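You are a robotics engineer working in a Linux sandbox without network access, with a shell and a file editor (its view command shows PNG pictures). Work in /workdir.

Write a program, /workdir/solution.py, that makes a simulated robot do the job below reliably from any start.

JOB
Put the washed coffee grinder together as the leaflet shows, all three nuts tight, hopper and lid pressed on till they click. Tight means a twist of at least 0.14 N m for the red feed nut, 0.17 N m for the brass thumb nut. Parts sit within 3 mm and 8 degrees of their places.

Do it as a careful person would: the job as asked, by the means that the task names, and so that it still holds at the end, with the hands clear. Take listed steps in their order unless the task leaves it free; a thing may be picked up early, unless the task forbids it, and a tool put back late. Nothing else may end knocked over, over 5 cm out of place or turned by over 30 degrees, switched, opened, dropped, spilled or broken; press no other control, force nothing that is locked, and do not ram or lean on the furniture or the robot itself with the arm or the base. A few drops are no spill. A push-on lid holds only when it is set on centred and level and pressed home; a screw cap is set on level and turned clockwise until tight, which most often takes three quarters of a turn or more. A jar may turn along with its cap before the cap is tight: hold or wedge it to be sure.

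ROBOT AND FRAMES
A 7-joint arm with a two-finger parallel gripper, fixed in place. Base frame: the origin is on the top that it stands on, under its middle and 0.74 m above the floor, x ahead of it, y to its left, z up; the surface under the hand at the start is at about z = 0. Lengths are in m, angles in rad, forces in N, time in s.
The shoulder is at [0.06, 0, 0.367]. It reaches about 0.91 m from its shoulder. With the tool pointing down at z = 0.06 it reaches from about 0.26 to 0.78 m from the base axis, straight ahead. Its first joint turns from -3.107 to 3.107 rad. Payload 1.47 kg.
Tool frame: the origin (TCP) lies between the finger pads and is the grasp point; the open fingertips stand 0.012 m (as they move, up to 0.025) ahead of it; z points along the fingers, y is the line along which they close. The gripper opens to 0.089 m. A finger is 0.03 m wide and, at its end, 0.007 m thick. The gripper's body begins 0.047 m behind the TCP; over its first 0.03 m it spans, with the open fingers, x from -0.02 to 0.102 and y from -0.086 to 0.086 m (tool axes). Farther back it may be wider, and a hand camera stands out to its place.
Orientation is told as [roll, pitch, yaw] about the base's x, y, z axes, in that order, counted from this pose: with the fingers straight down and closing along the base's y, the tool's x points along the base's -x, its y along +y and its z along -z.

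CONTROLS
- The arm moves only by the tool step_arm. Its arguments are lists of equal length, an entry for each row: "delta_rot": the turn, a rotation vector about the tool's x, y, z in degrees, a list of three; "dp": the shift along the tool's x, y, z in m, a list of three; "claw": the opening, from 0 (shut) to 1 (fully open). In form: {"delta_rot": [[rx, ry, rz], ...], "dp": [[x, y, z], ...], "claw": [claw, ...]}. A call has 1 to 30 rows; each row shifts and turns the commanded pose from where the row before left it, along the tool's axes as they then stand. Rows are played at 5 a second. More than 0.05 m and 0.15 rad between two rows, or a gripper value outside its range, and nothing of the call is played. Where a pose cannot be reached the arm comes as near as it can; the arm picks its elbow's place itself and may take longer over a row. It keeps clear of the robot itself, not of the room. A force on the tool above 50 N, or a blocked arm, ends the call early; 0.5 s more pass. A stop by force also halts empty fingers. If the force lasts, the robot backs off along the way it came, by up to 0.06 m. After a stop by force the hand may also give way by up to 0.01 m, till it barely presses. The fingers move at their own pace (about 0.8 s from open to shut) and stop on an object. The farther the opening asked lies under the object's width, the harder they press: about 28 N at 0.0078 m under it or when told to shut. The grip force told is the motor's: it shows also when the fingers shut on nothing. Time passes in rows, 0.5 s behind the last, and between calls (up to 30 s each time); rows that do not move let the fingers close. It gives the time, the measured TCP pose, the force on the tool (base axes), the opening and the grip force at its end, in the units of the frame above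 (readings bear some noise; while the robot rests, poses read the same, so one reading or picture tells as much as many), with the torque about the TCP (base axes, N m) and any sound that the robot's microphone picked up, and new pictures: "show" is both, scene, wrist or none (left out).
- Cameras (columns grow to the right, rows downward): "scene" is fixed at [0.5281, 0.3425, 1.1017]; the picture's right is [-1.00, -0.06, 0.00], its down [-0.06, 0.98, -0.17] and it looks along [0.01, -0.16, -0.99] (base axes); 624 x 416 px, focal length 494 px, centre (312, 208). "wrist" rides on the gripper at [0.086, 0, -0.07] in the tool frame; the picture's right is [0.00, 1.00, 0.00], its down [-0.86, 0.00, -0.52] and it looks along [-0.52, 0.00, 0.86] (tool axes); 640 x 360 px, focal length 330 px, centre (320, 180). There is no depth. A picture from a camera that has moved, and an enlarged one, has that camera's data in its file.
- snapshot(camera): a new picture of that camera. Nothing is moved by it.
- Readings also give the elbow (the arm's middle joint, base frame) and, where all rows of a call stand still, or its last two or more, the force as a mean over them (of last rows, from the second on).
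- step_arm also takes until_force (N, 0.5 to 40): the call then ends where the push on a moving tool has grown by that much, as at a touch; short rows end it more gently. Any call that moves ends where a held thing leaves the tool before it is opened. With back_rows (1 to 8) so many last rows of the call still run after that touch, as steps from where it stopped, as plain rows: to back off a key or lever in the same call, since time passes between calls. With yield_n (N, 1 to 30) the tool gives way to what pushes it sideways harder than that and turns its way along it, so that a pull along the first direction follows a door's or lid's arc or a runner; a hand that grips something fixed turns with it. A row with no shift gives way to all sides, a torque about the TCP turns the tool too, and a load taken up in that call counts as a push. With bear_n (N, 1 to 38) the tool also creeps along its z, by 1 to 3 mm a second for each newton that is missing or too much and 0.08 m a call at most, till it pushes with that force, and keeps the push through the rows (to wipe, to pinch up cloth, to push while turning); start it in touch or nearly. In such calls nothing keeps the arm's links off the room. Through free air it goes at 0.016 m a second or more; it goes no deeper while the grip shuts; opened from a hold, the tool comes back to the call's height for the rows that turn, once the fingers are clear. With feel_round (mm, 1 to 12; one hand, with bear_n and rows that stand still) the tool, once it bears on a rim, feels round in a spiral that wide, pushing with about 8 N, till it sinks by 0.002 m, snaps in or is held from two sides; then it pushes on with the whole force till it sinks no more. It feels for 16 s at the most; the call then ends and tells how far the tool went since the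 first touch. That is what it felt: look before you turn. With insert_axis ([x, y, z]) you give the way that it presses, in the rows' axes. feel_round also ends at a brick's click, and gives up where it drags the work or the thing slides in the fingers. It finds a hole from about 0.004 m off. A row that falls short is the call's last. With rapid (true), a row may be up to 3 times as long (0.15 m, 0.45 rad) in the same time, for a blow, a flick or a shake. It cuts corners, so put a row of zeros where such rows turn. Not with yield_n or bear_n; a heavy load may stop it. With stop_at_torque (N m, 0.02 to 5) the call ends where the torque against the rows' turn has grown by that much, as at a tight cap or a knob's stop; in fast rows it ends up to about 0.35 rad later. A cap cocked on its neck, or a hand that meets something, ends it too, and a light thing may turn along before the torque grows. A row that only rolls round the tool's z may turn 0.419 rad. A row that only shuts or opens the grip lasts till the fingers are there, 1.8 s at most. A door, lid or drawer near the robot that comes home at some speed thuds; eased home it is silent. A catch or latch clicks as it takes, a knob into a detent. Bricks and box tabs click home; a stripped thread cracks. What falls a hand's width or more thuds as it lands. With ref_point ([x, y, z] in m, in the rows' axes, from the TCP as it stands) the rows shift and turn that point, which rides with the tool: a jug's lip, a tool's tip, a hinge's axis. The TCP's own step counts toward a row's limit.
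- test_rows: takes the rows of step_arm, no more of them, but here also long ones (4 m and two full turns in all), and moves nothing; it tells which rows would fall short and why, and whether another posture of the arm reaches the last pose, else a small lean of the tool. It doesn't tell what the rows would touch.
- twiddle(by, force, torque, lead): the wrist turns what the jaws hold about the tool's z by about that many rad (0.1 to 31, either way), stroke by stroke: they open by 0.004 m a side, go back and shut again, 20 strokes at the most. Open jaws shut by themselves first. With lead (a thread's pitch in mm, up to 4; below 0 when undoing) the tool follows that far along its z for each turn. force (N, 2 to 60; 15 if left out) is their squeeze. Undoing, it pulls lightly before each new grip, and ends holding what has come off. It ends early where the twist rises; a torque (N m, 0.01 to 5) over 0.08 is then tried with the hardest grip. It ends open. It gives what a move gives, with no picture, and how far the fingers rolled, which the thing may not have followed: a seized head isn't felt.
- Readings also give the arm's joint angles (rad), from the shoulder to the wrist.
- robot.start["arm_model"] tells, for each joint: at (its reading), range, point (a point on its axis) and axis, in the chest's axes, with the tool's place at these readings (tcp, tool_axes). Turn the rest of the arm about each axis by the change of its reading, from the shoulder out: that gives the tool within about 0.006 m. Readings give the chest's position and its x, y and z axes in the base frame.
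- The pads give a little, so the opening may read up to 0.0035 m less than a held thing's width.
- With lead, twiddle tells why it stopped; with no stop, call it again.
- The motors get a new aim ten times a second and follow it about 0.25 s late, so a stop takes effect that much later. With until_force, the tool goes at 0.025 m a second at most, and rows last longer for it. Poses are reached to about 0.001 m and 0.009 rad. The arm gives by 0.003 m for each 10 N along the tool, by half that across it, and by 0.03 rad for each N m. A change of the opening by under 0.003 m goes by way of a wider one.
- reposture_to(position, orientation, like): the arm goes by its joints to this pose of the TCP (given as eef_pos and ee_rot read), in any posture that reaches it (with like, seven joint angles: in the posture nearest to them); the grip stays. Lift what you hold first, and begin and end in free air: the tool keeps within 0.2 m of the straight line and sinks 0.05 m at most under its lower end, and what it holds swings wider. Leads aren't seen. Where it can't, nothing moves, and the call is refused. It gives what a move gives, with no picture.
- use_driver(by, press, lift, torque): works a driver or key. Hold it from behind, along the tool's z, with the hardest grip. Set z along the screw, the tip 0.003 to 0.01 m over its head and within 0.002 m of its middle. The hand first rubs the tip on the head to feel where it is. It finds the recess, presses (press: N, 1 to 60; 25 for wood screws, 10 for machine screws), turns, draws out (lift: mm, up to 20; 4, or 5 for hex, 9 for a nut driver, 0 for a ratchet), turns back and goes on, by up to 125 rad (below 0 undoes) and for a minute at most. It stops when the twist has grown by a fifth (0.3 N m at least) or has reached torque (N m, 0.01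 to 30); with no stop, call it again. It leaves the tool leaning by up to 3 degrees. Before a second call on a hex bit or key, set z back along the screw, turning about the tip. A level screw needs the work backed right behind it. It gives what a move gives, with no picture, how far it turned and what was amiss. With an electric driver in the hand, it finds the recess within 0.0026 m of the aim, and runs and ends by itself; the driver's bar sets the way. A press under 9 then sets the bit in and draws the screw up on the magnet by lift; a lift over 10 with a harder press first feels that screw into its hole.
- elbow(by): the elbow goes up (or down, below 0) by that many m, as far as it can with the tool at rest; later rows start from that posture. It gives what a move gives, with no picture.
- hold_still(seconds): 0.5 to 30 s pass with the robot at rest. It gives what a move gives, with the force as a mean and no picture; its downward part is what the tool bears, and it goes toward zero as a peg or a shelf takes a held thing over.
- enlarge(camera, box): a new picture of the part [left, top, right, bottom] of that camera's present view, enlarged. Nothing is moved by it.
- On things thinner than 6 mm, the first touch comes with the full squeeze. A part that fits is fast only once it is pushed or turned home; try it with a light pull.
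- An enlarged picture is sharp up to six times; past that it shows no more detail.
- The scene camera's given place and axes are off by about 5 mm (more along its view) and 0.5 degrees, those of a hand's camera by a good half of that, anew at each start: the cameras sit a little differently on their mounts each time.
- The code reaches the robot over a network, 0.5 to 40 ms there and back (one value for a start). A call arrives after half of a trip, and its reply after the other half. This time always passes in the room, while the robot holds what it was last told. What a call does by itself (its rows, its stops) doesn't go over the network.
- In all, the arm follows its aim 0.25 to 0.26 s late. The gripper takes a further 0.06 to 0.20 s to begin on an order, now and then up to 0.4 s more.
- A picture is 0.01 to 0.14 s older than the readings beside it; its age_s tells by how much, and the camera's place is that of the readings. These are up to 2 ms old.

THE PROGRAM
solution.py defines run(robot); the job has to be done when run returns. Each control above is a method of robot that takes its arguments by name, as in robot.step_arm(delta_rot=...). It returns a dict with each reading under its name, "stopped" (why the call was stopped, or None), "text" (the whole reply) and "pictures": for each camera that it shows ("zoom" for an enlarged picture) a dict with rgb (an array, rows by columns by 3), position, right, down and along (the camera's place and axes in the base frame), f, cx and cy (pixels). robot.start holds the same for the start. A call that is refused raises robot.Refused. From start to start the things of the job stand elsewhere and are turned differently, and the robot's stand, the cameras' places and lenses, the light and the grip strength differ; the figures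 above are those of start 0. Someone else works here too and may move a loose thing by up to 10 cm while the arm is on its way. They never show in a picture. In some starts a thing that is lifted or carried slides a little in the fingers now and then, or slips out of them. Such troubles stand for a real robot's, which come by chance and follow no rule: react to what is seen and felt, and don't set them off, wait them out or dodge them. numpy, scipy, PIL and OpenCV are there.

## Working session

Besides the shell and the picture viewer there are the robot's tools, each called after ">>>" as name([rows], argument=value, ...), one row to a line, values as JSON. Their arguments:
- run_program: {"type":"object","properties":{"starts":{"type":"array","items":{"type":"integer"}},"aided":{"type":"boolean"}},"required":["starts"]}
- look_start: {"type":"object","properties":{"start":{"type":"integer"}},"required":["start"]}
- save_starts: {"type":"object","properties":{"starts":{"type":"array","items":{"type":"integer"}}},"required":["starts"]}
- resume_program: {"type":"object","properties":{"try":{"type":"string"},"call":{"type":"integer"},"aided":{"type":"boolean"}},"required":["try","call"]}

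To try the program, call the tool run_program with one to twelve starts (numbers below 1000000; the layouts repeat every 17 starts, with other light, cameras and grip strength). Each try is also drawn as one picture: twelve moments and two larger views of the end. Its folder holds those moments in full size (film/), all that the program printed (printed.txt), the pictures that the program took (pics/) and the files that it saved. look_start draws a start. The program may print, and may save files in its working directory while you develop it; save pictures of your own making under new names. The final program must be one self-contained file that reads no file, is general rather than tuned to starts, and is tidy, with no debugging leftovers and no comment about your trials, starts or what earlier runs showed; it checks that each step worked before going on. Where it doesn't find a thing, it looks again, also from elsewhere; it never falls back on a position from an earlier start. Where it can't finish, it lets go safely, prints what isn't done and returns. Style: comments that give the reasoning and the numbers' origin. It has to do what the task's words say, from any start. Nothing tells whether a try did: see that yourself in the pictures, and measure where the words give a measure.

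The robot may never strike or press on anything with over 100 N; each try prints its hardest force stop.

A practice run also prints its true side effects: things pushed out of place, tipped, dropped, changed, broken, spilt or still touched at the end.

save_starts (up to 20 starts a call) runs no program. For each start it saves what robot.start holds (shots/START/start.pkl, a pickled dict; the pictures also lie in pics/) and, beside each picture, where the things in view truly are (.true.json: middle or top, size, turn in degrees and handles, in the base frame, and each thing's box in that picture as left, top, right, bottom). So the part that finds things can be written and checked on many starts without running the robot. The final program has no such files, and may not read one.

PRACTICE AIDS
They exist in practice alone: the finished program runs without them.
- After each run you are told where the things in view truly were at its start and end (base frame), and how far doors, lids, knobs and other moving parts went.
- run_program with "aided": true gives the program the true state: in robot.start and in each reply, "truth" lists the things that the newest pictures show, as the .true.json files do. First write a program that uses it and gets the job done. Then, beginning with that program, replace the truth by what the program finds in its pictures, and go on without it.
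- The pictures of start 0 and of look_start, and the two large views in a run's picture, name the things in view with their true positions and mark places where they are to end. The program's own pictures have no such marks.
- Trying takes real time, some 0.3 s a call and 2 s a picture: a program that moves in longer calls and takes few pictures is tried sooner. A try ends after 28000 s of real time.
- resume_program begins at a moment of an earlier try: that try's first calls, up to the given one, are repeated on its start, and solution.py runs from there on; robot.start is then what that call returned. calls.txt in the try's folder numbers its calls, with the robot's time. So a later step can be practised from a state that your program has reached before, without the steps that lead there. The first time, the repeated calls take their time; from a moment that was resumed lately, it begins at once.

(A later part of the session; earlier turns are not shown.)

View /workdir/runs/037_start7/film.png

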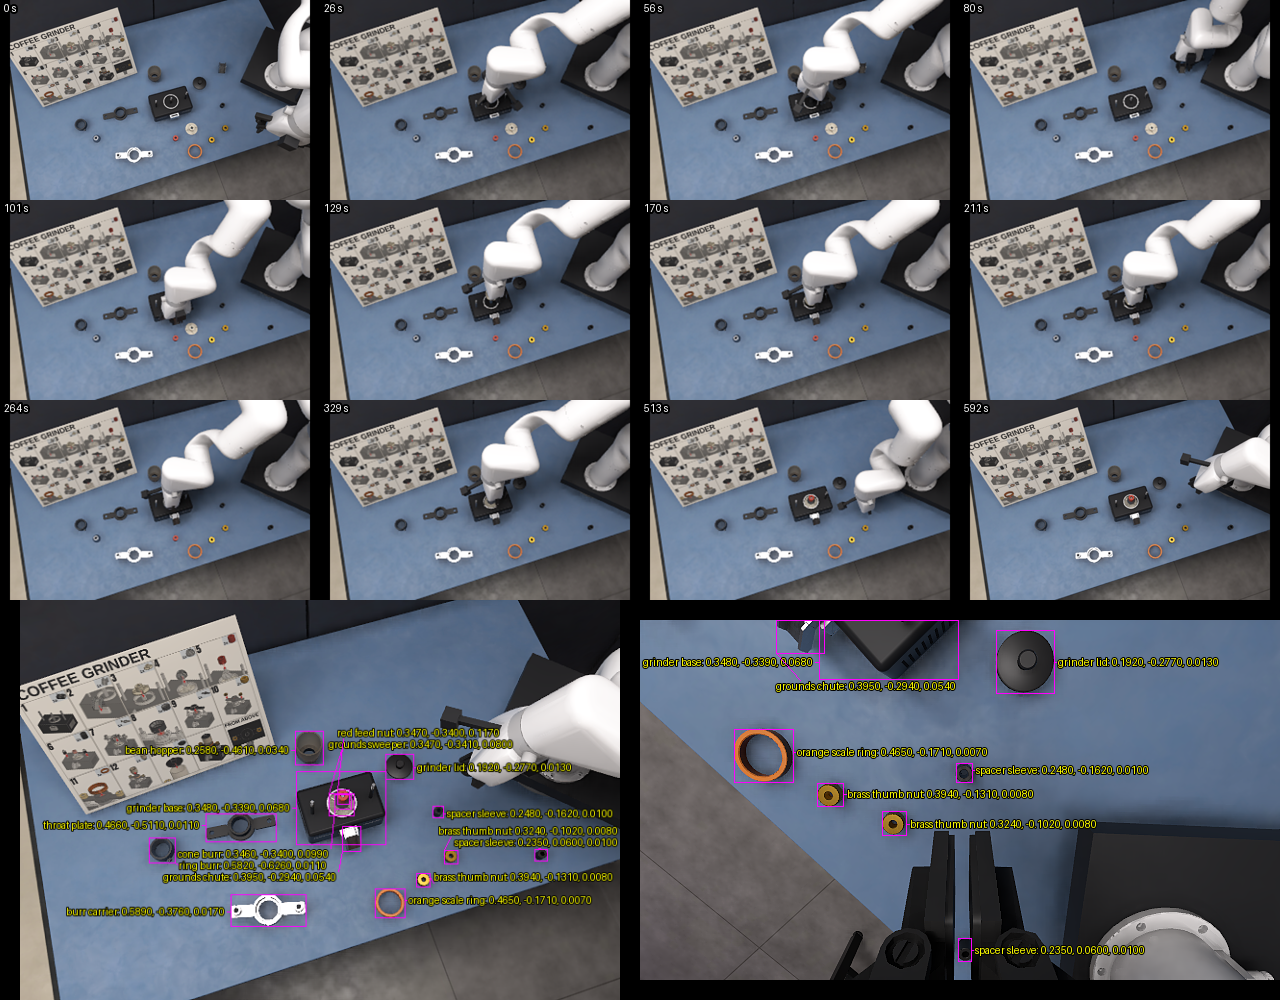

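```bash
cd /workdir; wc -l src/*.py; cat src/a_head.py src/b_shapes.py src/c_parts.py
```

```text
    90 src/a_head.py
   161 src/b_shapes.py
   142 src/c_parts.py
   259 src/d_arm.py
   141 src/e_sight.py
    92 src/f_room.py
   258 src/g_scan.py
    65 src/h_eyes.py
   445 src/i_job.py
   365 src/j_build.py
   302 src/k_fit.py
  2320 total
"""Assembles the coffee grinder in the order of its leaflet."""
import contextlib
import itertools

import cv2
import numpy as np
from scipy.spatial.transform import Rotation

MM = 1e-3
QUARTER, HALF, WHOLE = np.pi / 2, np.pi, 2 * np.pi
UP = np.array([0.0, 0.0, 1.0])


class Trouble(Exception):
    """A step did not work; the message says what was seen or felt."""


class Slipped(Trouble):
    """The part has left the fingers."""


# ------------------------------------------------------------------ poses

def rot(vector):
    angle = norm(vector)
    x, y, z = np.asarray(vector) / max(angle, 1e-12)
    K = np.array([[0, -z, y], [z, 0, -x], [-y, x, 0]])
    return np.eye(3) + np.sin(angle) * K + (1 - np.cos(angle)) * K @ K


def rotvec(matrix):
    return Rotation.from_matrix(matrix[:3, :3]).as_rotvec()


def pose(place=(0, 0, 0), axes=np.eye(3)):
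    T = np.eye(4)
    T[:3, :3], T[:3, 3] = axes, place
    return T


def flat(x, y, yaw=0.0, z=0.0):
    """The pose of something that stands upright."""
    return pose((x, y, z), rot(UP * yaw))


def inv(T):
    return pose(-T[:3, :3].T @ T[:3, 3], T[:3, :3].T)


def apply(T, points):
    return np.asarray(points) @ T[:3, :3].T + T[:3, 3]


def shifted(T, by):
    return pose(T[:3, 3] + by, T[:3, :3])


def at_height(T, z):
    return shifted(T, UP * (z - T[2, 3]))


def yaw_of(T):
    return np.arctan2(T[1, 0], T[0, 0])


def tilt_of(T):
    return np.arccos(np.clip(T[2, 2], -1, 1))


def stands(T):
    return tilt_of(T) < 0.1


def apart(A, B):
    """The level distance between two poses."""
    return norm(A[:2, 3] - B[:2, 3])


def close(A, B, shift, turn):
    return norm((A - B)[:3, 3]) < shift and norm(rotvec(inv(A) @ B)) < turn


def wrap(angle, period=2 * np.pi):
    return (angle + period / 2) % period - period / 2


def norm(v):
    return float(np.linalg.norm(v))



# ----------------------------------------------------------------- shapes

class Outline:
    """A polygon (mm) with a fast test for points well inside it."""
    CELL = 0.1

    def __init__(self, corners):
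        self.corners = np.array(corners, float)
        self.mask = None

    def contains(self, u, v, grow):
        if self.mask is None:
            self.origin = self.corners.min(0) - 1
            cells = (self.corners - self.origin) / self.CELL
            mask = np.zeros(cells.max(0).astype(int)[::-1] + 11, np.uint8)
            cv2.fillPoly(mask, [np.round(cells).astype(np.int32)], 1)
            change = cv2.dilate if grow else cv2.erode
            self.mask = change(mask, np.ones((5, 5), np.uint8)).astype(bool)
        h, w = self.mask.shape
        col = np.clip((u - self.origin[0]) / self.CELL + 0.5, 0, w - 1).astype(int)
        row = np.clip((v - self.origin[1]) / self.CELL + 0.5, 0, h - 1).astype(int)
        return self.mask[row, col]


def line(a, b, step):
    """Points along a straight edge, each with the edge's direction."""
    a, b = np.asarray(a, float), np.asarray(b, float)
    length = norm(b - a)
    n = int(length / step + 0.37)
    along = (np.arange(n) + 0.5) / max(n, 1)
    return np.hstack([a + np.outer(along, b - a),
                      np.tile((b - a) / max(length, 1e-9), (n, 1))])


class Lathe:
    """A profile of (radius, height) points, turned about an upright axis.
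    A point with a third entry is a corner too soft to show as an edge."""

    def __init__(self, profile, x=0.0, cut=False):
        self.sharp = [p for p in profile if len(p) == 2 and p[0] > 0]
        self.profile = np.array([p[:2] for p in profile], float)
        self.outline = Outline([(r if r > 0 else -1, z) for r, z in self.profile])
        self.x, self.cut = x, cut

    def contains(self, p):
        return self.outline.contains(np.hypot(p[..., 0] - self.x, p[..., 1]),
                                     p[..., 2], self.cut)

    def creases(self, step):
        found = []
        for r, z in self.sharp:
            n = max(20, int(2 * np.pi * r / step + 0.37))
            a = np.arange(n) * 2 * np.pi / n
            c, s = np.cos(a), np.sin(a)
            found.append(np.c_[r * c + self.x, r * s, np.full(n, z), -s, c, np.zeros(n)])
        return found

    def contours(self, eye, step):
        """Where the line of sight grazes a wall, the wall shows an edge too."""
        found = []
        away = np.hypot(eye[0] - self.x, eye[1]) + 1e-9
        bearing = np.arctan2(eye[1], eye[0] - self.x)
        for (r0, z0), (r1, z1) in zip(self.profile, self.profile[1:]):
            if z1 - z0 > 1.5 and r0 > 0 and not self.cut:
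                cosine = (r0 + (r1 - r0) / (z1 - z0) * (eye[2] - z0)) / away
                if abs(cosine) < 0.98:
                    for a in bearing + np.array([1, -1]) * np.arccos(cosine):
                        c, s = np.cos(a), np.sin(a)
                        found.append(line((r0 * c + self.x, r0 * s, z0),
                                          (r1 * c + self.x, r1 * s, z1), step))
        return found


class Prism:
    """An outline drawn out from lo to hi: upward, or along x for a (y, z) one."""

    def __init__(self, corners, lo, hi, along_x=False, cut=False):
        self.outline, self.lo, self.hi, self.cut = Outline(corners), lo, hi, cut
        self.order = [1, 2, 0] if along_x else [0, 1, 2]

    def contains(self, p):
        u, v, w = (p[..., i] for i in self.order)
        slack = 0.2 if self.cut else -0.2
        return ((w > self.lo - slack) & (w < self.hi + slack)
                & self.outline.contains(u, v, self.cut))

    def contours(self, eye, step):
        return []

    def creases(self, step):
        back, found = np.argsort(self.order), []
        corners = self.outline.corners
        for a, b in zip(corners, np.roll(corners, 1, 0)):
            for p, q in ((np.r_[a, self.lo], np.r_[b, self.lo]),
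                         (np.r_[a, self.hi], np.r_[b, self.hi]),
                         (np.r_[a, self.lo], np.r_[a, self.hi])):
                found.append(line(p[back], q[back], step))
        return found


def box(x0, x1, y0, y1, z0, z1, cut=False):
    return Prism([(x0, y0), (x1, y0), (x1, y1), (x0, y1)], z0, z1, cut=cut)


class Shape:
    """Solids and cuts, given in mm; the methods speak metres."""

    def __init__(self, *solids):
        self.solids = solids
        self.lumps = [np.vstack(s.creases(4.0) + s.contours(np.array([1e3, 0, 0]), 4.0))[:, :3] * MM
                      for s in solids if not s.cut]
        self.points = np.vstack(self.lumps)
        self.lo, self.hi = self.points.min(0), self.points.max(0)
        self.height = self.hi[2]
        self.radius = np.hypot(*self.points[:, :2].T).max()
        self.step = max(0.8, self.radius / MM / 50)
        edges = np.vstack([e for s in solids for e in s.creases(self.step)])
        # A true edge has the solid right beside it, which a cut's need not.
        around = 0.7 * np.array(list(itertools.product((-1, 1), repeat=3)))
        self.creases = edges[self.contains(edges[:, None, :3] + around).any(1)]
        self.sketches = {}
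        grid = np.stack(np.meshgrid(*np.linspace(self.lo, self.hi, 30).T), -1).reshape(-1, 3)
        self.weight = grid[self.contains(grid / MM)].mean(0)  # its centre of gravity

    def contains(self, p):
        inside = np.zeros(p.shape[:-1], bool)
        for s in self.solids:
            inside = inside & ~s.contains(p) if s.cut else inside | s.contains(p)
        return inside

    def hides(self, points, eye):
        """Which of the points have the shape between them and the eye."""
        p, ray = points / MM, eye / MM - points / MM
        ray /= np.linalg.norm(ray, axis=1, keepdims=True)
        safe = np.where(np.abs(ray) < 1e-9, 1e-9, ray)
        t0, t1 = (self.lo / MM - 1 - p) / safe, (self.hi / MM + 1 - p) / safe
        near = np.maximum(np.minimum(t0, t1).max(1), 0.4)
        far = np.maximum(t0, t1).min(1)
        hidden, meets = np.zeros(len(p), bool), far > near
        if meets.any():
            t = near[meets, None] + (far - near)[meets, None] * np.linspace(0, 1, 36) ** 1.5
            hidden[meets] = self.contains(p[meets, None] + t[..., None] * ray[meets, None]).any(1)
        return hidden

    def edges(self, eye, most=2000):
        """Points and directions of the edges that show from the eye."""
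        e = np.vstack([self.creases]
                      + [e for s in self.solids for e in s.contours(eye / MM, self.step)])
        e = e[::1 + len(e) // most]
        e = e[~self.hides(e[:, :3] * MM, eye)]
        return e[:, :3] * MM, e[:, 3:]

    def sketch(self, eye):
        """Fewer edges, as seen from about that way, kept for the next search."""
        way = tuple(np.round(5 * eye / norm(eye)))
        if way not in self.sketches:
            self.sketches[way] = self.edges(np.array(way) / 8, most=280)
        return self.sketches[way]


# ------------------------------------------------------------------ parts
# Sizes are in mm, measured in close pictures from the hand camera. Each part's
# origin is under its axis, at its foot. The base's x runs through its studs,
# and its pocket is on the -y side.

def stud(x, top):
    return Lathe([(0, 68, 0), (3.92, 68, 0), (3.92, top - 1.2, 0), (3.0, top), (0, top)], x)


def tube(radius, bore, height, outer_chamfer, inner_chamfer):
    return Lathe([(bore, 0), (radius, 0), (radius, height - outer_chamfer),
                  (radius - outer_chamfer, height), (bore + inner_chamfer, height),
                  (bore, height - inner_chamfer, 0)])


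def square_hole(height):
    return box(-4.85, 4.85, -4.85, 4.85, -1, height, cut=True)


def stud_holes(radius, height):
    return [Lathe([(0, 0), (radius, 0, 0), (radius, height), (0, height)], x, cut=True)
            for x in (-60, 60)]


def vane(turn):
    corners = np.array([(-23.9, -1, 0), (23.9, -1, 0), (23.9, 1, 0), (-23.9, 1, 0)])
    return Prism((corners @ rot(UP * turn).T)[:, :2], 1, 8.6)


BASE = Shape(
    box(-79.2, 79.2, -44.35, 54.1, 0, 65.2),  # as its rounded edges appear
    Lathe([(26.5, 68, 0), (29.9, 68, 0), (29.9, 81.4, 0), (29.5, 81.8), (26.5, 81.8)]),
    stud(-60, 136.2), stud(60, 136.2), stud(0, 122.1), box(-4.43, 4.43, -4.43, 4.43, 68, 107.3),
    box(-17.7, 17.7, -57.8, -44, 34, 55.7), box(-12.55, 12.55, -54.6, -48.5, 36, 55.7, cut=True))
CHUTE_SIDE = [(18.25, 18), (18.25, 32.2), (-1.6, 32.2), (-19.6, 14.1), (-19.6, 0), (-13.7, 0),
              (4.3, 18)]
CHUTE = Shape(
    Prism(CHUTE_SIDE, 11.1, 13.8, along_x=True), Prism(CHUTE_SIDE, -13.8, -11.1, along_x=True),
    Prism([(18.25, 18), (18.25, 20.9), (2.4, 20.9), (-19.6, 0.3), (-13.7, 0), (4.3, 18)],
          -11.1, 11.1, along_x=True),
    box(-11.9, 11.9, 11.85, 16.7, 0, 19))
SWEEPER = Shape(Lathe([(0, 0), (24.7, 0), (24.7, 2.9), (10.5, 2.9), (10.5, 20), (0, 20)]),
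                vane(np.pi / 4), vane(-np.pi / 4), square_hole(20))
CONE = Shape(Lathe([(0, 0), (15.25, 0), (15.25, 7.6), (9.7, 18), (0, 18)]), square_hole(18))
RED_NUT = Shape(tube(10.76, 4.3, 19, 0.9, 0.7))
SLEEVE = Shape(tube(8.93, 4.62, 20, 0.5, 0.4))
CARRIER = Shape(
    Lathe([(19.1, 0), (29.05, 0), (29.05, 21.9), (24.36, 21.9), (24.36, 11.4), (19.1, 11.4)]),
    box(-5.2, 5.2, 23, 35, 11.4, 21.9, cut=True), box(-5.2, 5.2, -35, -23, 11.4, 21.9, cut=True),
    box(27, 71.6, -11.8, 11.8, 7.9, 17.5), box(-71.6, -27, -11.8, 11.8, 7.9, 17.5),
    *[Lathe([(0, 17.5, 0), (8.7, 17.5, 0), (8.7, 34), (0, 34)], x) for x in (-60, 60)],
    *stud_holes(4.67, 34))
RING_BURR = Shape(Lathe([(16, 0, 0), (22.45, 0), (22.45, 21.8), (18.9, 21.8), (13.9, 6)]),
                  box(-3.5, 3.5, 21, 28.1, 2.5, 8.8), box(-3.5, 3.5, -28.1, -21, 2.5, 8.8))
PLATE = Shape(
    Lathe([(17.3, 0), (29, 0), (29, 5), (21.4, 5), (21.4, 21.8), (17.9, 21.8), (17.3, 20.8, 0)]),
    box(27, 71.9, -11.9, 11.9, 0, 5.2), box(-71.9, -27, -11.9, 11.9, 0, 5.2),
    *stud_holes(4.53, 5.2))
BRASS_NUT = Shape(Lathe([(4.17, 0, 0), (8.5, 0), (8.5, 4.9, 0), (12.4, 4.9), (12.4, 15),
                         (11.4, 16), (4.97, 16), (4.17, 15.2, 0)]))
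SCALE_RING = Shape(tube(28, 22.33, 13, 0.7, 1.1))
HOPPER = Shape(Lathe([(13.6, 0), (17, 0), (17, 10, 0), (22, 10), (22, 14), (28.1, 30, 0),
                      (28.1, 68), (25.1, 68), (25.1, 30, 0), (13.6, 14)]))
LID = Shape(Lathe([(0, 0), (23, 0), (24.5, 7.2, 0), (28.96, 7.2), (28.96, 11), (7.95, 12, 0),
                   (9.3, 24.2), (7.54, 26), (0, 26)]))
# The leaflet is a board that leans back by 30 degrees over a flat foot, its
# lower edge at -y. Only its face's edges show well.
LEAFLET = Shape(Prism([(-96.5, 1), (-94, 0), (56.5, 262), (54, 264)], -210, 210, along_x=True),
                box(-210, 210, -94, 96.5, 0, 1))
FACE = np.array([(-210, -96.5, 1), (210, -96.5, 1), (210, 54, 264), (-210, 54, 264)])
LEAFLET.creases = np.vstack([line(a, b, 5) for a, b in zip(FACE, np.roll(FACE, 1, 0))])


ANY_WAY = np.arange(24) * WHOLE / 24
ACROSS, ALONG = np.array([0, HALF]), np.array([QUARTER, -QUARTER])
ASKEW = np.add.outer(ACROSS, [-0.55, -0.3, 0, 0.3, 0.55]).ravel()  # as far as the arms allow


class Grip:
    """One way to hold a part, in mm: how wide it is there, and how high over
    its foot the fingertips end and the pads bear. ways are the hand's
    headings, from the part's x."""

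    def __init__(self, width, tips, bears, ways=ANY_WAY):
        self.width, self.tips, self.bears, self.ways = width * MM, tips * MM, bears * MM, ways


class Kind:
    """What there is to know about one kind of part; lengths are given in mm.

    core: the radius of its widest round patch, seen from above
    period: the turn after which it looks the same; 0 if it is round
    hue: log(red / blue) and log(red / green), less those of the table
    grips: the first is for fitting it, any others for fetching it
    seats: its places on the base, as (x, y, z of its foot)
    entry: how high over its seat it meets its stud, shaft or socket
    lies: the other ways in which it can come to rest (those in which its centre
        of gravity is lowest), in degrees about its x, or about its x and y"""

    def __init__(self, name, shape, core, period, hue, grips=(), seats=(), entry=0, lies=()):
        self.name, self.shape, self.period, self.grips = name, shape, period, grips
        self.hue, self.core, self.entry = np.array(hue), core * MM, entry * MM
        self.seats = [pose(np.array(seat) * MM) for seat in seats]
        self.rests = [set_on(shape, pose(axes=rot(np.radians(np.r_[turn, 0, 0][:3]))), 0)
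                      for turn in (0,) + tuple(lies)]


def set_on(shape, T, level):
    """The pose, raised or lowered till the shape touches that level."""
    return shifted(T, UP * (level - apply(T, shape.points)[:, 2].min()))


REVERSIBLE = (RED_NUT, SLEEVE, SCALE_RING)  # alike at both ends
THREADED, CLICKING = (RED_NUT, BRASS_NUT), (HOPPER, LID)
GRINDER = Kind("grinder base", BASE, 62, WHOLE, (0.3, 0.16))
STEPS = [  # in the leaflet's order
    Kind("grounds chute", CHUTE, 17, WHOLE, (0.23, 0.12),
         [Grip(27.6, 20, 27, ALONG), Grip(37, 2, 16, ACROSS)], [(0, -66, 38)], 18,
         [135, -85, 180, (0, 90), (0, -90)]),
    Kind("grounds sweeper", SWEEPER, 25, QUARTER, (0.45, 0.2),
         [Grip(21, 10, 18), Grip(49.4, 1.5, 2)], [(0, 0, 70)], 52, [130, 180]),
    Kind("cone burr", CONE, 15, QUARTER, (0.05, 0.03),
         [Grip(30.5, 1.5, 6.5)], [(0, 0, 90)], 32, [118, 180, 90]),
    Kind("red feed nut", RED_NUT, 11, 0, (0.93, 0.7),
         [Grip(21.5, 4, 13)], [(0, 0, 108)], 14, [90]),
    Kind("spacer sleeve", SLEEVE, 9, 0, (0.21, 0.11),
         [Grip(17.9, 5, 14)], [(-60, 0, 70), (60, 0, 70)], 66, [90]),
    Kind("burr carrier", CARRIER, 29, HALF, (0.3, 0.13),
         [Grip(57.5, 6, 15, ASKEW)], [(0, 0, 82)], 46, [149, 180, 90]),
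    Kind("ring burr", RING_BURR, 23, HALF, (0.1, 0.06),
         [Grip(45, 12, 19)], [(0, 0, 94)], 34, [180, (0, 90)]),
    Kind("throat plate", PLATE, 29, HALF, (0.3, 0.15),
         [Grip(42.8, 7, 16), Grip(58, 1.5, 3, ASKEW)], [(0, 0, 116)], 20, [180, 114]),
    Kind("brass thumb nut", BRASS_NUT, 12.4, 0, (1.2, 0.33),
         [Grip(24.8, 4, 12)], [(-60, 0, 121.5), (60, 0, 121.5)], 15, [180, 90, 51]),
    Kind("orange scale ring", SCALE_RING, 28, 0, (0.8, 0.38),
         [Grip(56, 2, 9)], [(0, 0, 121.5)], 17, [90]),
    Kind("bean hopper", HOPPER, 28, 0, (0.45, 0.21),
         [Grip(56.2, 40, 54)], [(0, 0, 128.5)], 10, [73, 90, 180]),
    Kind("grinder lid", LID, 29, 0, (0.32, 0.16),
         [Grip(18.6, 13.5, 23), Grip(57.9, 3, 9)], [(0, 0, 189.5)], 7, [145, 180])]
```

```bash
cd /workdir; cat src/d_arm.py src/f_room.py
```

```text
# -------------------------------------------------------------------- arm

SHOULDER = np.array([0.06, 0.0, 0.367])
HAND_DOWN = np.diag([1.0, -1.0, -1.0])  # fingers down, camera towards +x
ZERO_TURN = np.diag([-1.0, 1.0, -1.0])  # tool axes at roll = pitch = yaw = 0
FULL_WIDTH = 0.089
MAX_TWIST = 2.3  # the last joint ends at 3.1 rad, and the elbow's swing takes up to 0.7
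# Past a quarter turn of the third joint, the upper arm tips over backwards as
# the hand goes out, and the elbow cannot come up again.
MAX_SWING = 0.85
ROW_SHIFT, ROW_TURN = 0.045, 0.14  # just under what a row allows
LEVER = 0.3  # about a link's length: it weighs a turn against a shift


def hand(place, heading, lean=0.0):
    """A tool pose: the camera's side faces the heading, and with a lean
    above 0 the fingers point towards that side."""
    return pose(place, rot(UP * heading) @ HAND_DOWN @ rot([0, lean, 0]))


def stance(T):
    """A tool pose as the arm sees it: bearing, radius, height, the twist of
    the wrist, and the lean about the tool's x and y."""
    x, y, z = T[:3, 3]
    bearing = np.arctan2(y, x - SHOULDER[0])
    down = T[:3, :3].T @ -UP
    axis = np.cross(down, UP)
    lean = axis * np.arctan2(norm(axis), down[2]) / max(norm(axis), 1e-12)
    heading = yaw_of(T[:3, :3] @ rot(lean).T)
    return np.array([bearing, np.hypot(x - SHOULDER[0], y), z,
                     wrap(heading - bearing), lean[0], lean[1]])


def from_stance(s):
    bearing, radius, z, twist = s[:4]
    place = (SHOULDER[0] + radius * np.cos(bearing), radius * np.sin(bearing), z)
    return hand(place, bearing + twist) @ pose(axes=rot([s[4], s[5], 0]))


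def arc(A, B):
    """Rows from A to B round the shoulder, never winding the wrist past its stop."""
    a, b = stance(A), stance(B)
    d = b - a
    shift = norm([d[0] * max(a[1], b[1]), d[1], d[2]])
    turn = abs(d[0] + d[3]) + norm(d[4:])
    n = int(np.ceil(max(shift / ROW_SHIFT, turn / ROW_TURN, abs(d[3]) / 0.25, 1e-6)))
    return [from_stance(a + d * k / n) for k in range(1, n + 1)]


def straight(A, B, step=ROW_SHIFT):
    shift, turn = B[:3, 3] - A[:3, 3], rotvec(inv(A) @ B)
    n = int(np.ceil(max(norm(shift) / step, norm(turn) / ROW_TURN, 1e-6)))
    return [pose(A[:3, 3] + shift * k / n, A[:3, :3] @ rot(turn * k / n))
            for k in range(1, n + 1)]


def tip_reach(width):
    """How far the fingertips stand ahead of the TCP. They swing on 55 mm
    links, from 12 mm when open to 25 mm when nearly shut."""
    out = 0.0355 - (FULL_WIDTH - width) / 2
    return np.sqrt(0.055 ** 2 - out ** 2) - 0.030


class Chain:
    """The arm's joints, and its links as balls."""
    # For the links after joints 2 to 6: x, y, z and radius in mm, in the base
    # frame with all joints at zero, from the arm's outline in scene pictures.
    LINKS = [[(60, 65, 470, 48), (60, 0, 550, 48)],
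             [(112, 25, 660, 48), (60, 0, 600, 46)],
             [(112, -70, 660, 52), (50, -65, 690, 48), (40, -62, 735, 46), (35, 0, 810, 44)],
             [(35, 0, 850, 42), (35, -55, 910, 35), (35, -62, 1002, 36)],
             [(35, 15, 1002, 54), (-41, 0, 990, 45), (-41, 0, 1060, 42)]]

    def __init__(self, start):
        model = start["arm_model"]
        chest = pose(start["chest position"], np.array(start["chest axes"]).T)
        self.at, self.range = np.array(model["at"]), np.array(model["range"])
        self.points = apply(chest, model["point"])
        self.axes = np.array([chest[:3, :3] @ a / norm(a) for a in model["axis"]])
        self.tool = chest @ pose(model["tcp"], np.array(model["tool_axes"]).T)
        self.links = [np.c_[apply(inv(T), link[:, :3]), link[:, 3]] for T, link in zip(
            self.frames(np.zeros(7))[1:], (np.array(link) * MM for link in self.LINKS))]

    def frames(self, q):
        """How each link has moved since the model was given."""
        frames = [np.eye(4)]
        for point, axis, angle in zip(self.points, self.axes, q - self.at):
            R = rot(axis * angle)
            frames.append(frames[-1] @ pose(point - R @ point, R))
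        return np.array(frames[1:])

    def balls(self, q):
        return np.vstack([np.c_[apply(T, link[:, :3]), link[:, 3]]
                          for T, link in zip(self.frames(q)[1:], self.links)])

    def motion(self, q):
        """The tool's pose, and its Jacobian with the turns weighed by LEVER."""
        frames = self.frames(q)
        T, turns = frames[-1] @ self.tool, frames[:, :3, :3]
        axes = (turns @ self.axes[..., None])[..., 0]
        points = (turns @ self.points[..., None])[..., 0] + frames[:, :3, 3]
        return T, np.vstack([np.cross(axes, T[:3, 3] - points).T, LEVER * axes.T])

    def is_nimble(self, q):
        """With the hand in line with the forearm, the tool hardly follows sideways.
        Elsewhere a radian of the joints moves it by 50 mm or more, whichever way."""
        return np.linalg.svd(self.motion(q)[1], compute_uv=False)[-1] > 0.028

    def solve(self, goal, q, swings):
        """Joint angles for the pose, by the smallest steps from q, or None. The
        joints' ends are spared, and the elbow is never quite straight."""
        low, high = self.range[:, 0] + 0.05, self.range[:, 1] - 0.05
        low[3] = 0.55
        for _ in range(25):
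            T, J = self.motion(q)
            error = np.r_[goal[:3, 3] - T[:3, 3], LEVER * rotvec(goal @ inv(T))]
            if norm(error) < 0.5 * MM:
                return q
            J[:, 2] *= swings
            step = np.linalg.solve(J.T @ J + 1e-4 * np.eye(7), J.T @ error)
            q = np.clip(q + step * min(1, 0.4 / np.abs(step).max()), low, high)
        return None

    def posture(self, goal, swing=0.0):
        """Elbow-up joint angles for the pose, with the third joint at swing."""
        bearing, _, _, twist = stance(goal)[:4]
        return self.solve(goal, np.array([bearing - swing, 0.3, swing, 1.8, 0, 1, -twist]), False)

    def follow(self, path, q, swings):
        """The joint angles along the poses, as far as they can be followed. With the
        third joint free to swing, they are within 0.03 rad of those that the robot takes."""
        postures = []
        for T in path:
            if q is None or (q := self.solve(T, q, swings)) is None or abs(q[2]) > MAX_SWING:
                break
            postures.append(q)
        return postures


class Arm:
    """The robot's controls, in poses of the base frame."""

    def __init__(self, robot):
        self.robot, self.chain, self.heard = robot, Chain(robot.start), ""
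        self.note(robot.start)
        self.aim, self.opening = self.tool, FULL_WIDTH

    def note(self, reply):
        turn = Rotation.from_euler("xyz", reply["ee_rot"]).as_matrix()
        self.tool = pose(reply["eef_pos"], turn @ ZERO_TURN)
        self.width, self.joints = reply["width"], np.array(reply["joint angles"])
        self.force = np.array(reply.get("mean force", reply["force"]))
        self.torque = np.array(reply["wrist_torque"])
        self.stopped = reply.get("stopped") or ""
        self.heard += reply.get("heard", "")
        self.reply = reply

    def call(self, control, **arguments):
        try:
            self.note(getattr(self.robot, control)(**arguments))
        except self.robot.Refused as refusal:
            raise Trouble("the robot refused: %s" % refusal) from None
        if "left the tool" in self.stopped:
            self.aim = self.tool
            raise Slipped("it has slipped out of the fingers")

    def special(self, control, **arguments):
        """A control that moves the arm by itself, and leaves its aim where it ends."""
        self.call(control, **arguments)
        self.aim = self.tool

    def catches(self):
        """How many catches hold: they snap as they take, and pop as they let go."""
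        return self.heard.count("snap") - self.heard.count("pop")

    def rest(self):
        self.call("hold_still", seconds=0.5)

    def can_play(self, path):
        """Asks the robot, which alone knows where it would be in its own way."""
        every = 1 + len(path) // 30
        try:
            return "would fall short" not in self.robot.test_rows(
                **self.rows(path[::-every][::-1]))
        except self.robot.Refused:
            return False

    def rows(self, path):
        steps = [inv(A) @ B for A, B in zip([self.aim] + path, path)]
        return dict(delta_rot=[np.degrees(rotvec(S)).tolist() for S in steps],
                    dp=[S[:3, 3].tolist() for S in steps],
                    claw=[self.opening / FULL_WIDTH] * len(steps))

    def is_at(self, goal):
        # Pressing, the tool stays behind its aim by up to 1 mm for each newton.
        return close(goal, self.tool, (6 + norm(self.force)) * MM, 0.04)

    def play(self, path, **options):
        """Plays the poses as rows. Tells whether the tool got to the last one."""
        for k in range(0, len(path), 30):
            part = path[k:k + 30]
            self.call("step_arm", **self.rows(part), show="none", **options)
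            if (not self.stopped and not self.is_at(part[-1]) and norm(self.force) < 5
                    and close(part[-1], self.tool, 0.025, 0.1)):
                # Rows are steps, so errors add up on a long way: one more makes them good.
                self.aim = self.tool
                self.call("step_arm", **self.rows(part[-1:] * 2), show="none", **options)
            # The aim stays as commanded, unless the call was cut short.
            if self.stopped or not self.is_at(part[-1]):
                self.aim = self.tool
                return False
            self.aim = part[-1]
        return True

    def move(self, goal, step=ROW_SHIFT, **options):
        return self.play(straight(self.aim, goal, step), **options)

    def lower(self, z, force=5.0, step=2 * MM):
        """Straight down to that height or to a touch; tells whether it touched."""
        goal = at_height(self.aim, z)
        touched = not self.move(goal, step, until_force=force)
        if touched and apart(goal, self.tool) < 3 * MM:
            self.aim = at_height(goal, self.tool[2, 3])  # a touch leaves the aim on its line
        return touched

    def settle(self, goal):
        """The joints stick by up to 1 mm, so aim past the goal by what is missing.
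        Tells whether the tool ends near it."""
        for _ in range(4):
            shift, turn = (goal - self.tool)[:3, 3], rotvec(goal @ inv(self.tool))
            if norm(shift[:2]) < 0.35 * MM and abs(shift[2]) < MM and norm(turn) < 0.006:
                break
            self.move(pose(self.aim[:3, 3] + 0.7 * shift, rot(0.7 * turn) @ self.aim[:3, :3]))
        return close(goal, self.tool, 3 * MM, 0.03)

    def reposture(self, goal, joints):
        angles = Rotation.from_matrix(goal[:3, :3] @ ZERO_TURN).as_euler("xyz")
        self.special("reposture_to", position=goal[:3, 3].tolist(), orientation=angles.tolist(),
                     like=joints.tolist())

    def swing_elbow(self, swing):
        """Turns the third joint to that angle with the hand in its place. The
        joints move straight there, so steps of 0.35 rad keep it within 6 mm."""
        here, now = self.aim, self.joints[2]
        for angle in np.linspace(now, swing, int(abs(swing - now) / 0.35) + 2)[1:]:
            joints = self.chain.posture(here, angle)
            if joints is not None:
                self.reposture(here, joints)

    def unwind(self, joint):
        """Rolls the hand till the last joint is back at that angle."""
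        by = joint - self.joints[6]
        rows = int(abs(by) / 0.4) + 1
        self.play([self.aim @ flat(0, 0, by * k / rows) for k in range(1, rows + 1)])

    def grip(self, opening):
        self.opening = float(np.clip(opening, 0, FULL_WIDTH))
        self.play([self.aim] * 4)

# ------------------------------------------------------------------- room

class Block:
    """Room that something takes up: a box at T from lo to hi, or the cylinder
    within it, less its bore. A slope cuts it down to a wedge that rises along its y."""

    def __init__(self, T, lo, hi, cylinder=False, bore=0.0, slope=None):
        lo, hi = np.array(lo), np.array(hi)
        self.frame = T @ pose((lo + hi) / 2)
        self.half, self.bore, self.slope = (hi - lo) / 2, bore, slope
        self.corner = self.half[:2].min() if cylinder else 0.0
        self.top = self.frame[2, 3] + np.abs(T[2, :3]) @ self.half

    def distance(self, points):
        p = apply(inv(self.frame), points)
        q = np.abs(p) - self.half
        x, y = q[..., 0] + self.corner, q[..., 1] + self.corner
        side = np.hypot(np.maximum(x, 0), np.maximum(y, 0)) - self.corner
        if self.bore:
            side = np.maximum(side, self.bore - np.hypot(p[..., 0], p[..., 1]))
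        distance = np.hypot(np.maximum(side, 0), np.maximum(q[..., 2], 0))
        if self.slope:
            rise = (p[..., 2] - self.slope * p[..., 1]) / np.hypot(1, self.slope)
            return np.maximum(distance, rise)
        return distance


def blocks_of(shape, T):
    if shape is LEAFLET:
        # 10 mm are added all round, for a place that is known from afar only.
        return [Block(T, (-0.22, -0.11, 0), (0.22, 0.048, 0.275), slope=275 / 158),
                Block(T, (-0.22, 0.048, 0), (0.22, 0.1, 0.275))]
    solids = [s for s in shape.solids if not s.cut]
    blocks = [Block(T, lump.min(0), lump.max(0), True, solid.profile[:, 0].min() * MM)
              if isinstance(solid, Lathe) else Block(T, lump.min(0), lump.max(0))
              for solid, lump in zip(solids, shape.lumps)]
    if shape is BASE:
        blocks.append(Block(T, (-0.08, -0.045, 0), (0.08, 0.055, 0.07)))
    return blocks


# The robot's own stand, as the scene camera shows it: the plate, the round
# foot under it and the arm's column on it.
STAND = [Block(np.eye(4), (-0.13, -0.127, 0.065), (0.144, 0.222, 0.102)),
         Block(np.eye(4), (-0.12, -0.12, 0), (0.12, 0.12, 0.07), cylinder=True),
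         Block(np.eye(4), (0.005, -0.055, 0.1), (0.115, 0.055, 0.42), cylinder=True)]

TABLE = Block(np.eye(4), (-2, -2, -1), (2, 2, 0))
# Any loose part may have been moved unseen, so the hand travels over the tallest.
CLUTTER = Block(np.eye(4), (-2, -2, 0), (2, 2, HOPPER.height))

# One finger as it hides things from the hand camera, 1 mm larger all round:
# its pad's face at y = 0, its tip at z = 0.
FINGER = Shape(box(-17, 17, -1, 8.5, -70, 1), box(-10, 10, 0, 14, -70, -6),
               box(-17, 17, 0, 36, -90, -32))


def fingers(tool, width):
    return [(FINGER, tool @ flat(0, 0, turn) @ pose((0, width / 2, tip_reach(width))))
            for turn in (0, HALF)]


def hand_balls(width):
    """The hand as balls (x, y, z, radius) in the tool frame, from side views of it."""
    # A finger, by (x, y out from its pad, z from its tip, radius) in mm. Its
    # outer link swings from 33 mm out to 46 mm as the hand shuts.
    finger = [(x, y, z, 0) for x in range(-15, 16, 5) for y in (0, 7) for z in (0, -6, -13, -22)]
    finger += [(x, 7, z, 7) for x in (-9, 0, 9) for z in (-15, -24, -34)]
    shut = 1 - width / FULL_WIDTH
    link = np.linspace((10, -44), (33 + 13 * shut, -79 + 13 * shut), 5)
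    finger += [(x, y, z, 10) for x in (-7, 7) for y, z in link]
    finger = np.array(finger) * MM + [0, width / 2, tip_reach(width), 0]
    body = [(x, y, -62, 15) for x in (-6, 13) for y in range(-36, 37, 18)]
    body += [(3, y, z, r) for y in (-24, 0, 24) for z, r in ((-85, 28), (-110, 31))]
    body += [(0, y, -135, 38) for y in (-12, 12)] + [(0, 0, -168, 54), (0, 0, -215, 55)]
    casing = [(-45, y, z, 13) for y in (-14, 0, 14) for z in (-90, -106)]  # on the hand's back
    camera = [(x, y, z, 14) for x, z in ((84, -73), (98, -78), (88, -86))
              for y in (-5, 5)] + [(68, 0, -95, 12), (50, 0, -106, 14)]
    return np.vstack([finger, finger * [1, -1, 1, 1], np.array(body + casing + camera) * MM])


def clearance(poses, balls, blocks):
    """The least gap between the balls, carried through the poses, and the blocks."""
    poses = np.array(poses)
    points = balls[:, :3] @ poses[:, :3, :3].transpose(0, 2, 1) + poses[:, None, :3, 3]
    gap = 0.05  # more than this is of no interest
    for block in blocks:
        near = block.distance(poses[:, :3, 3]) < 0.2 + 0.15 * (block.half[2] > 0.1)
        if near.any():
            gap = min(gap, (block.distance(points[near]) - balls[:, 3]).min())
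    return gap
```

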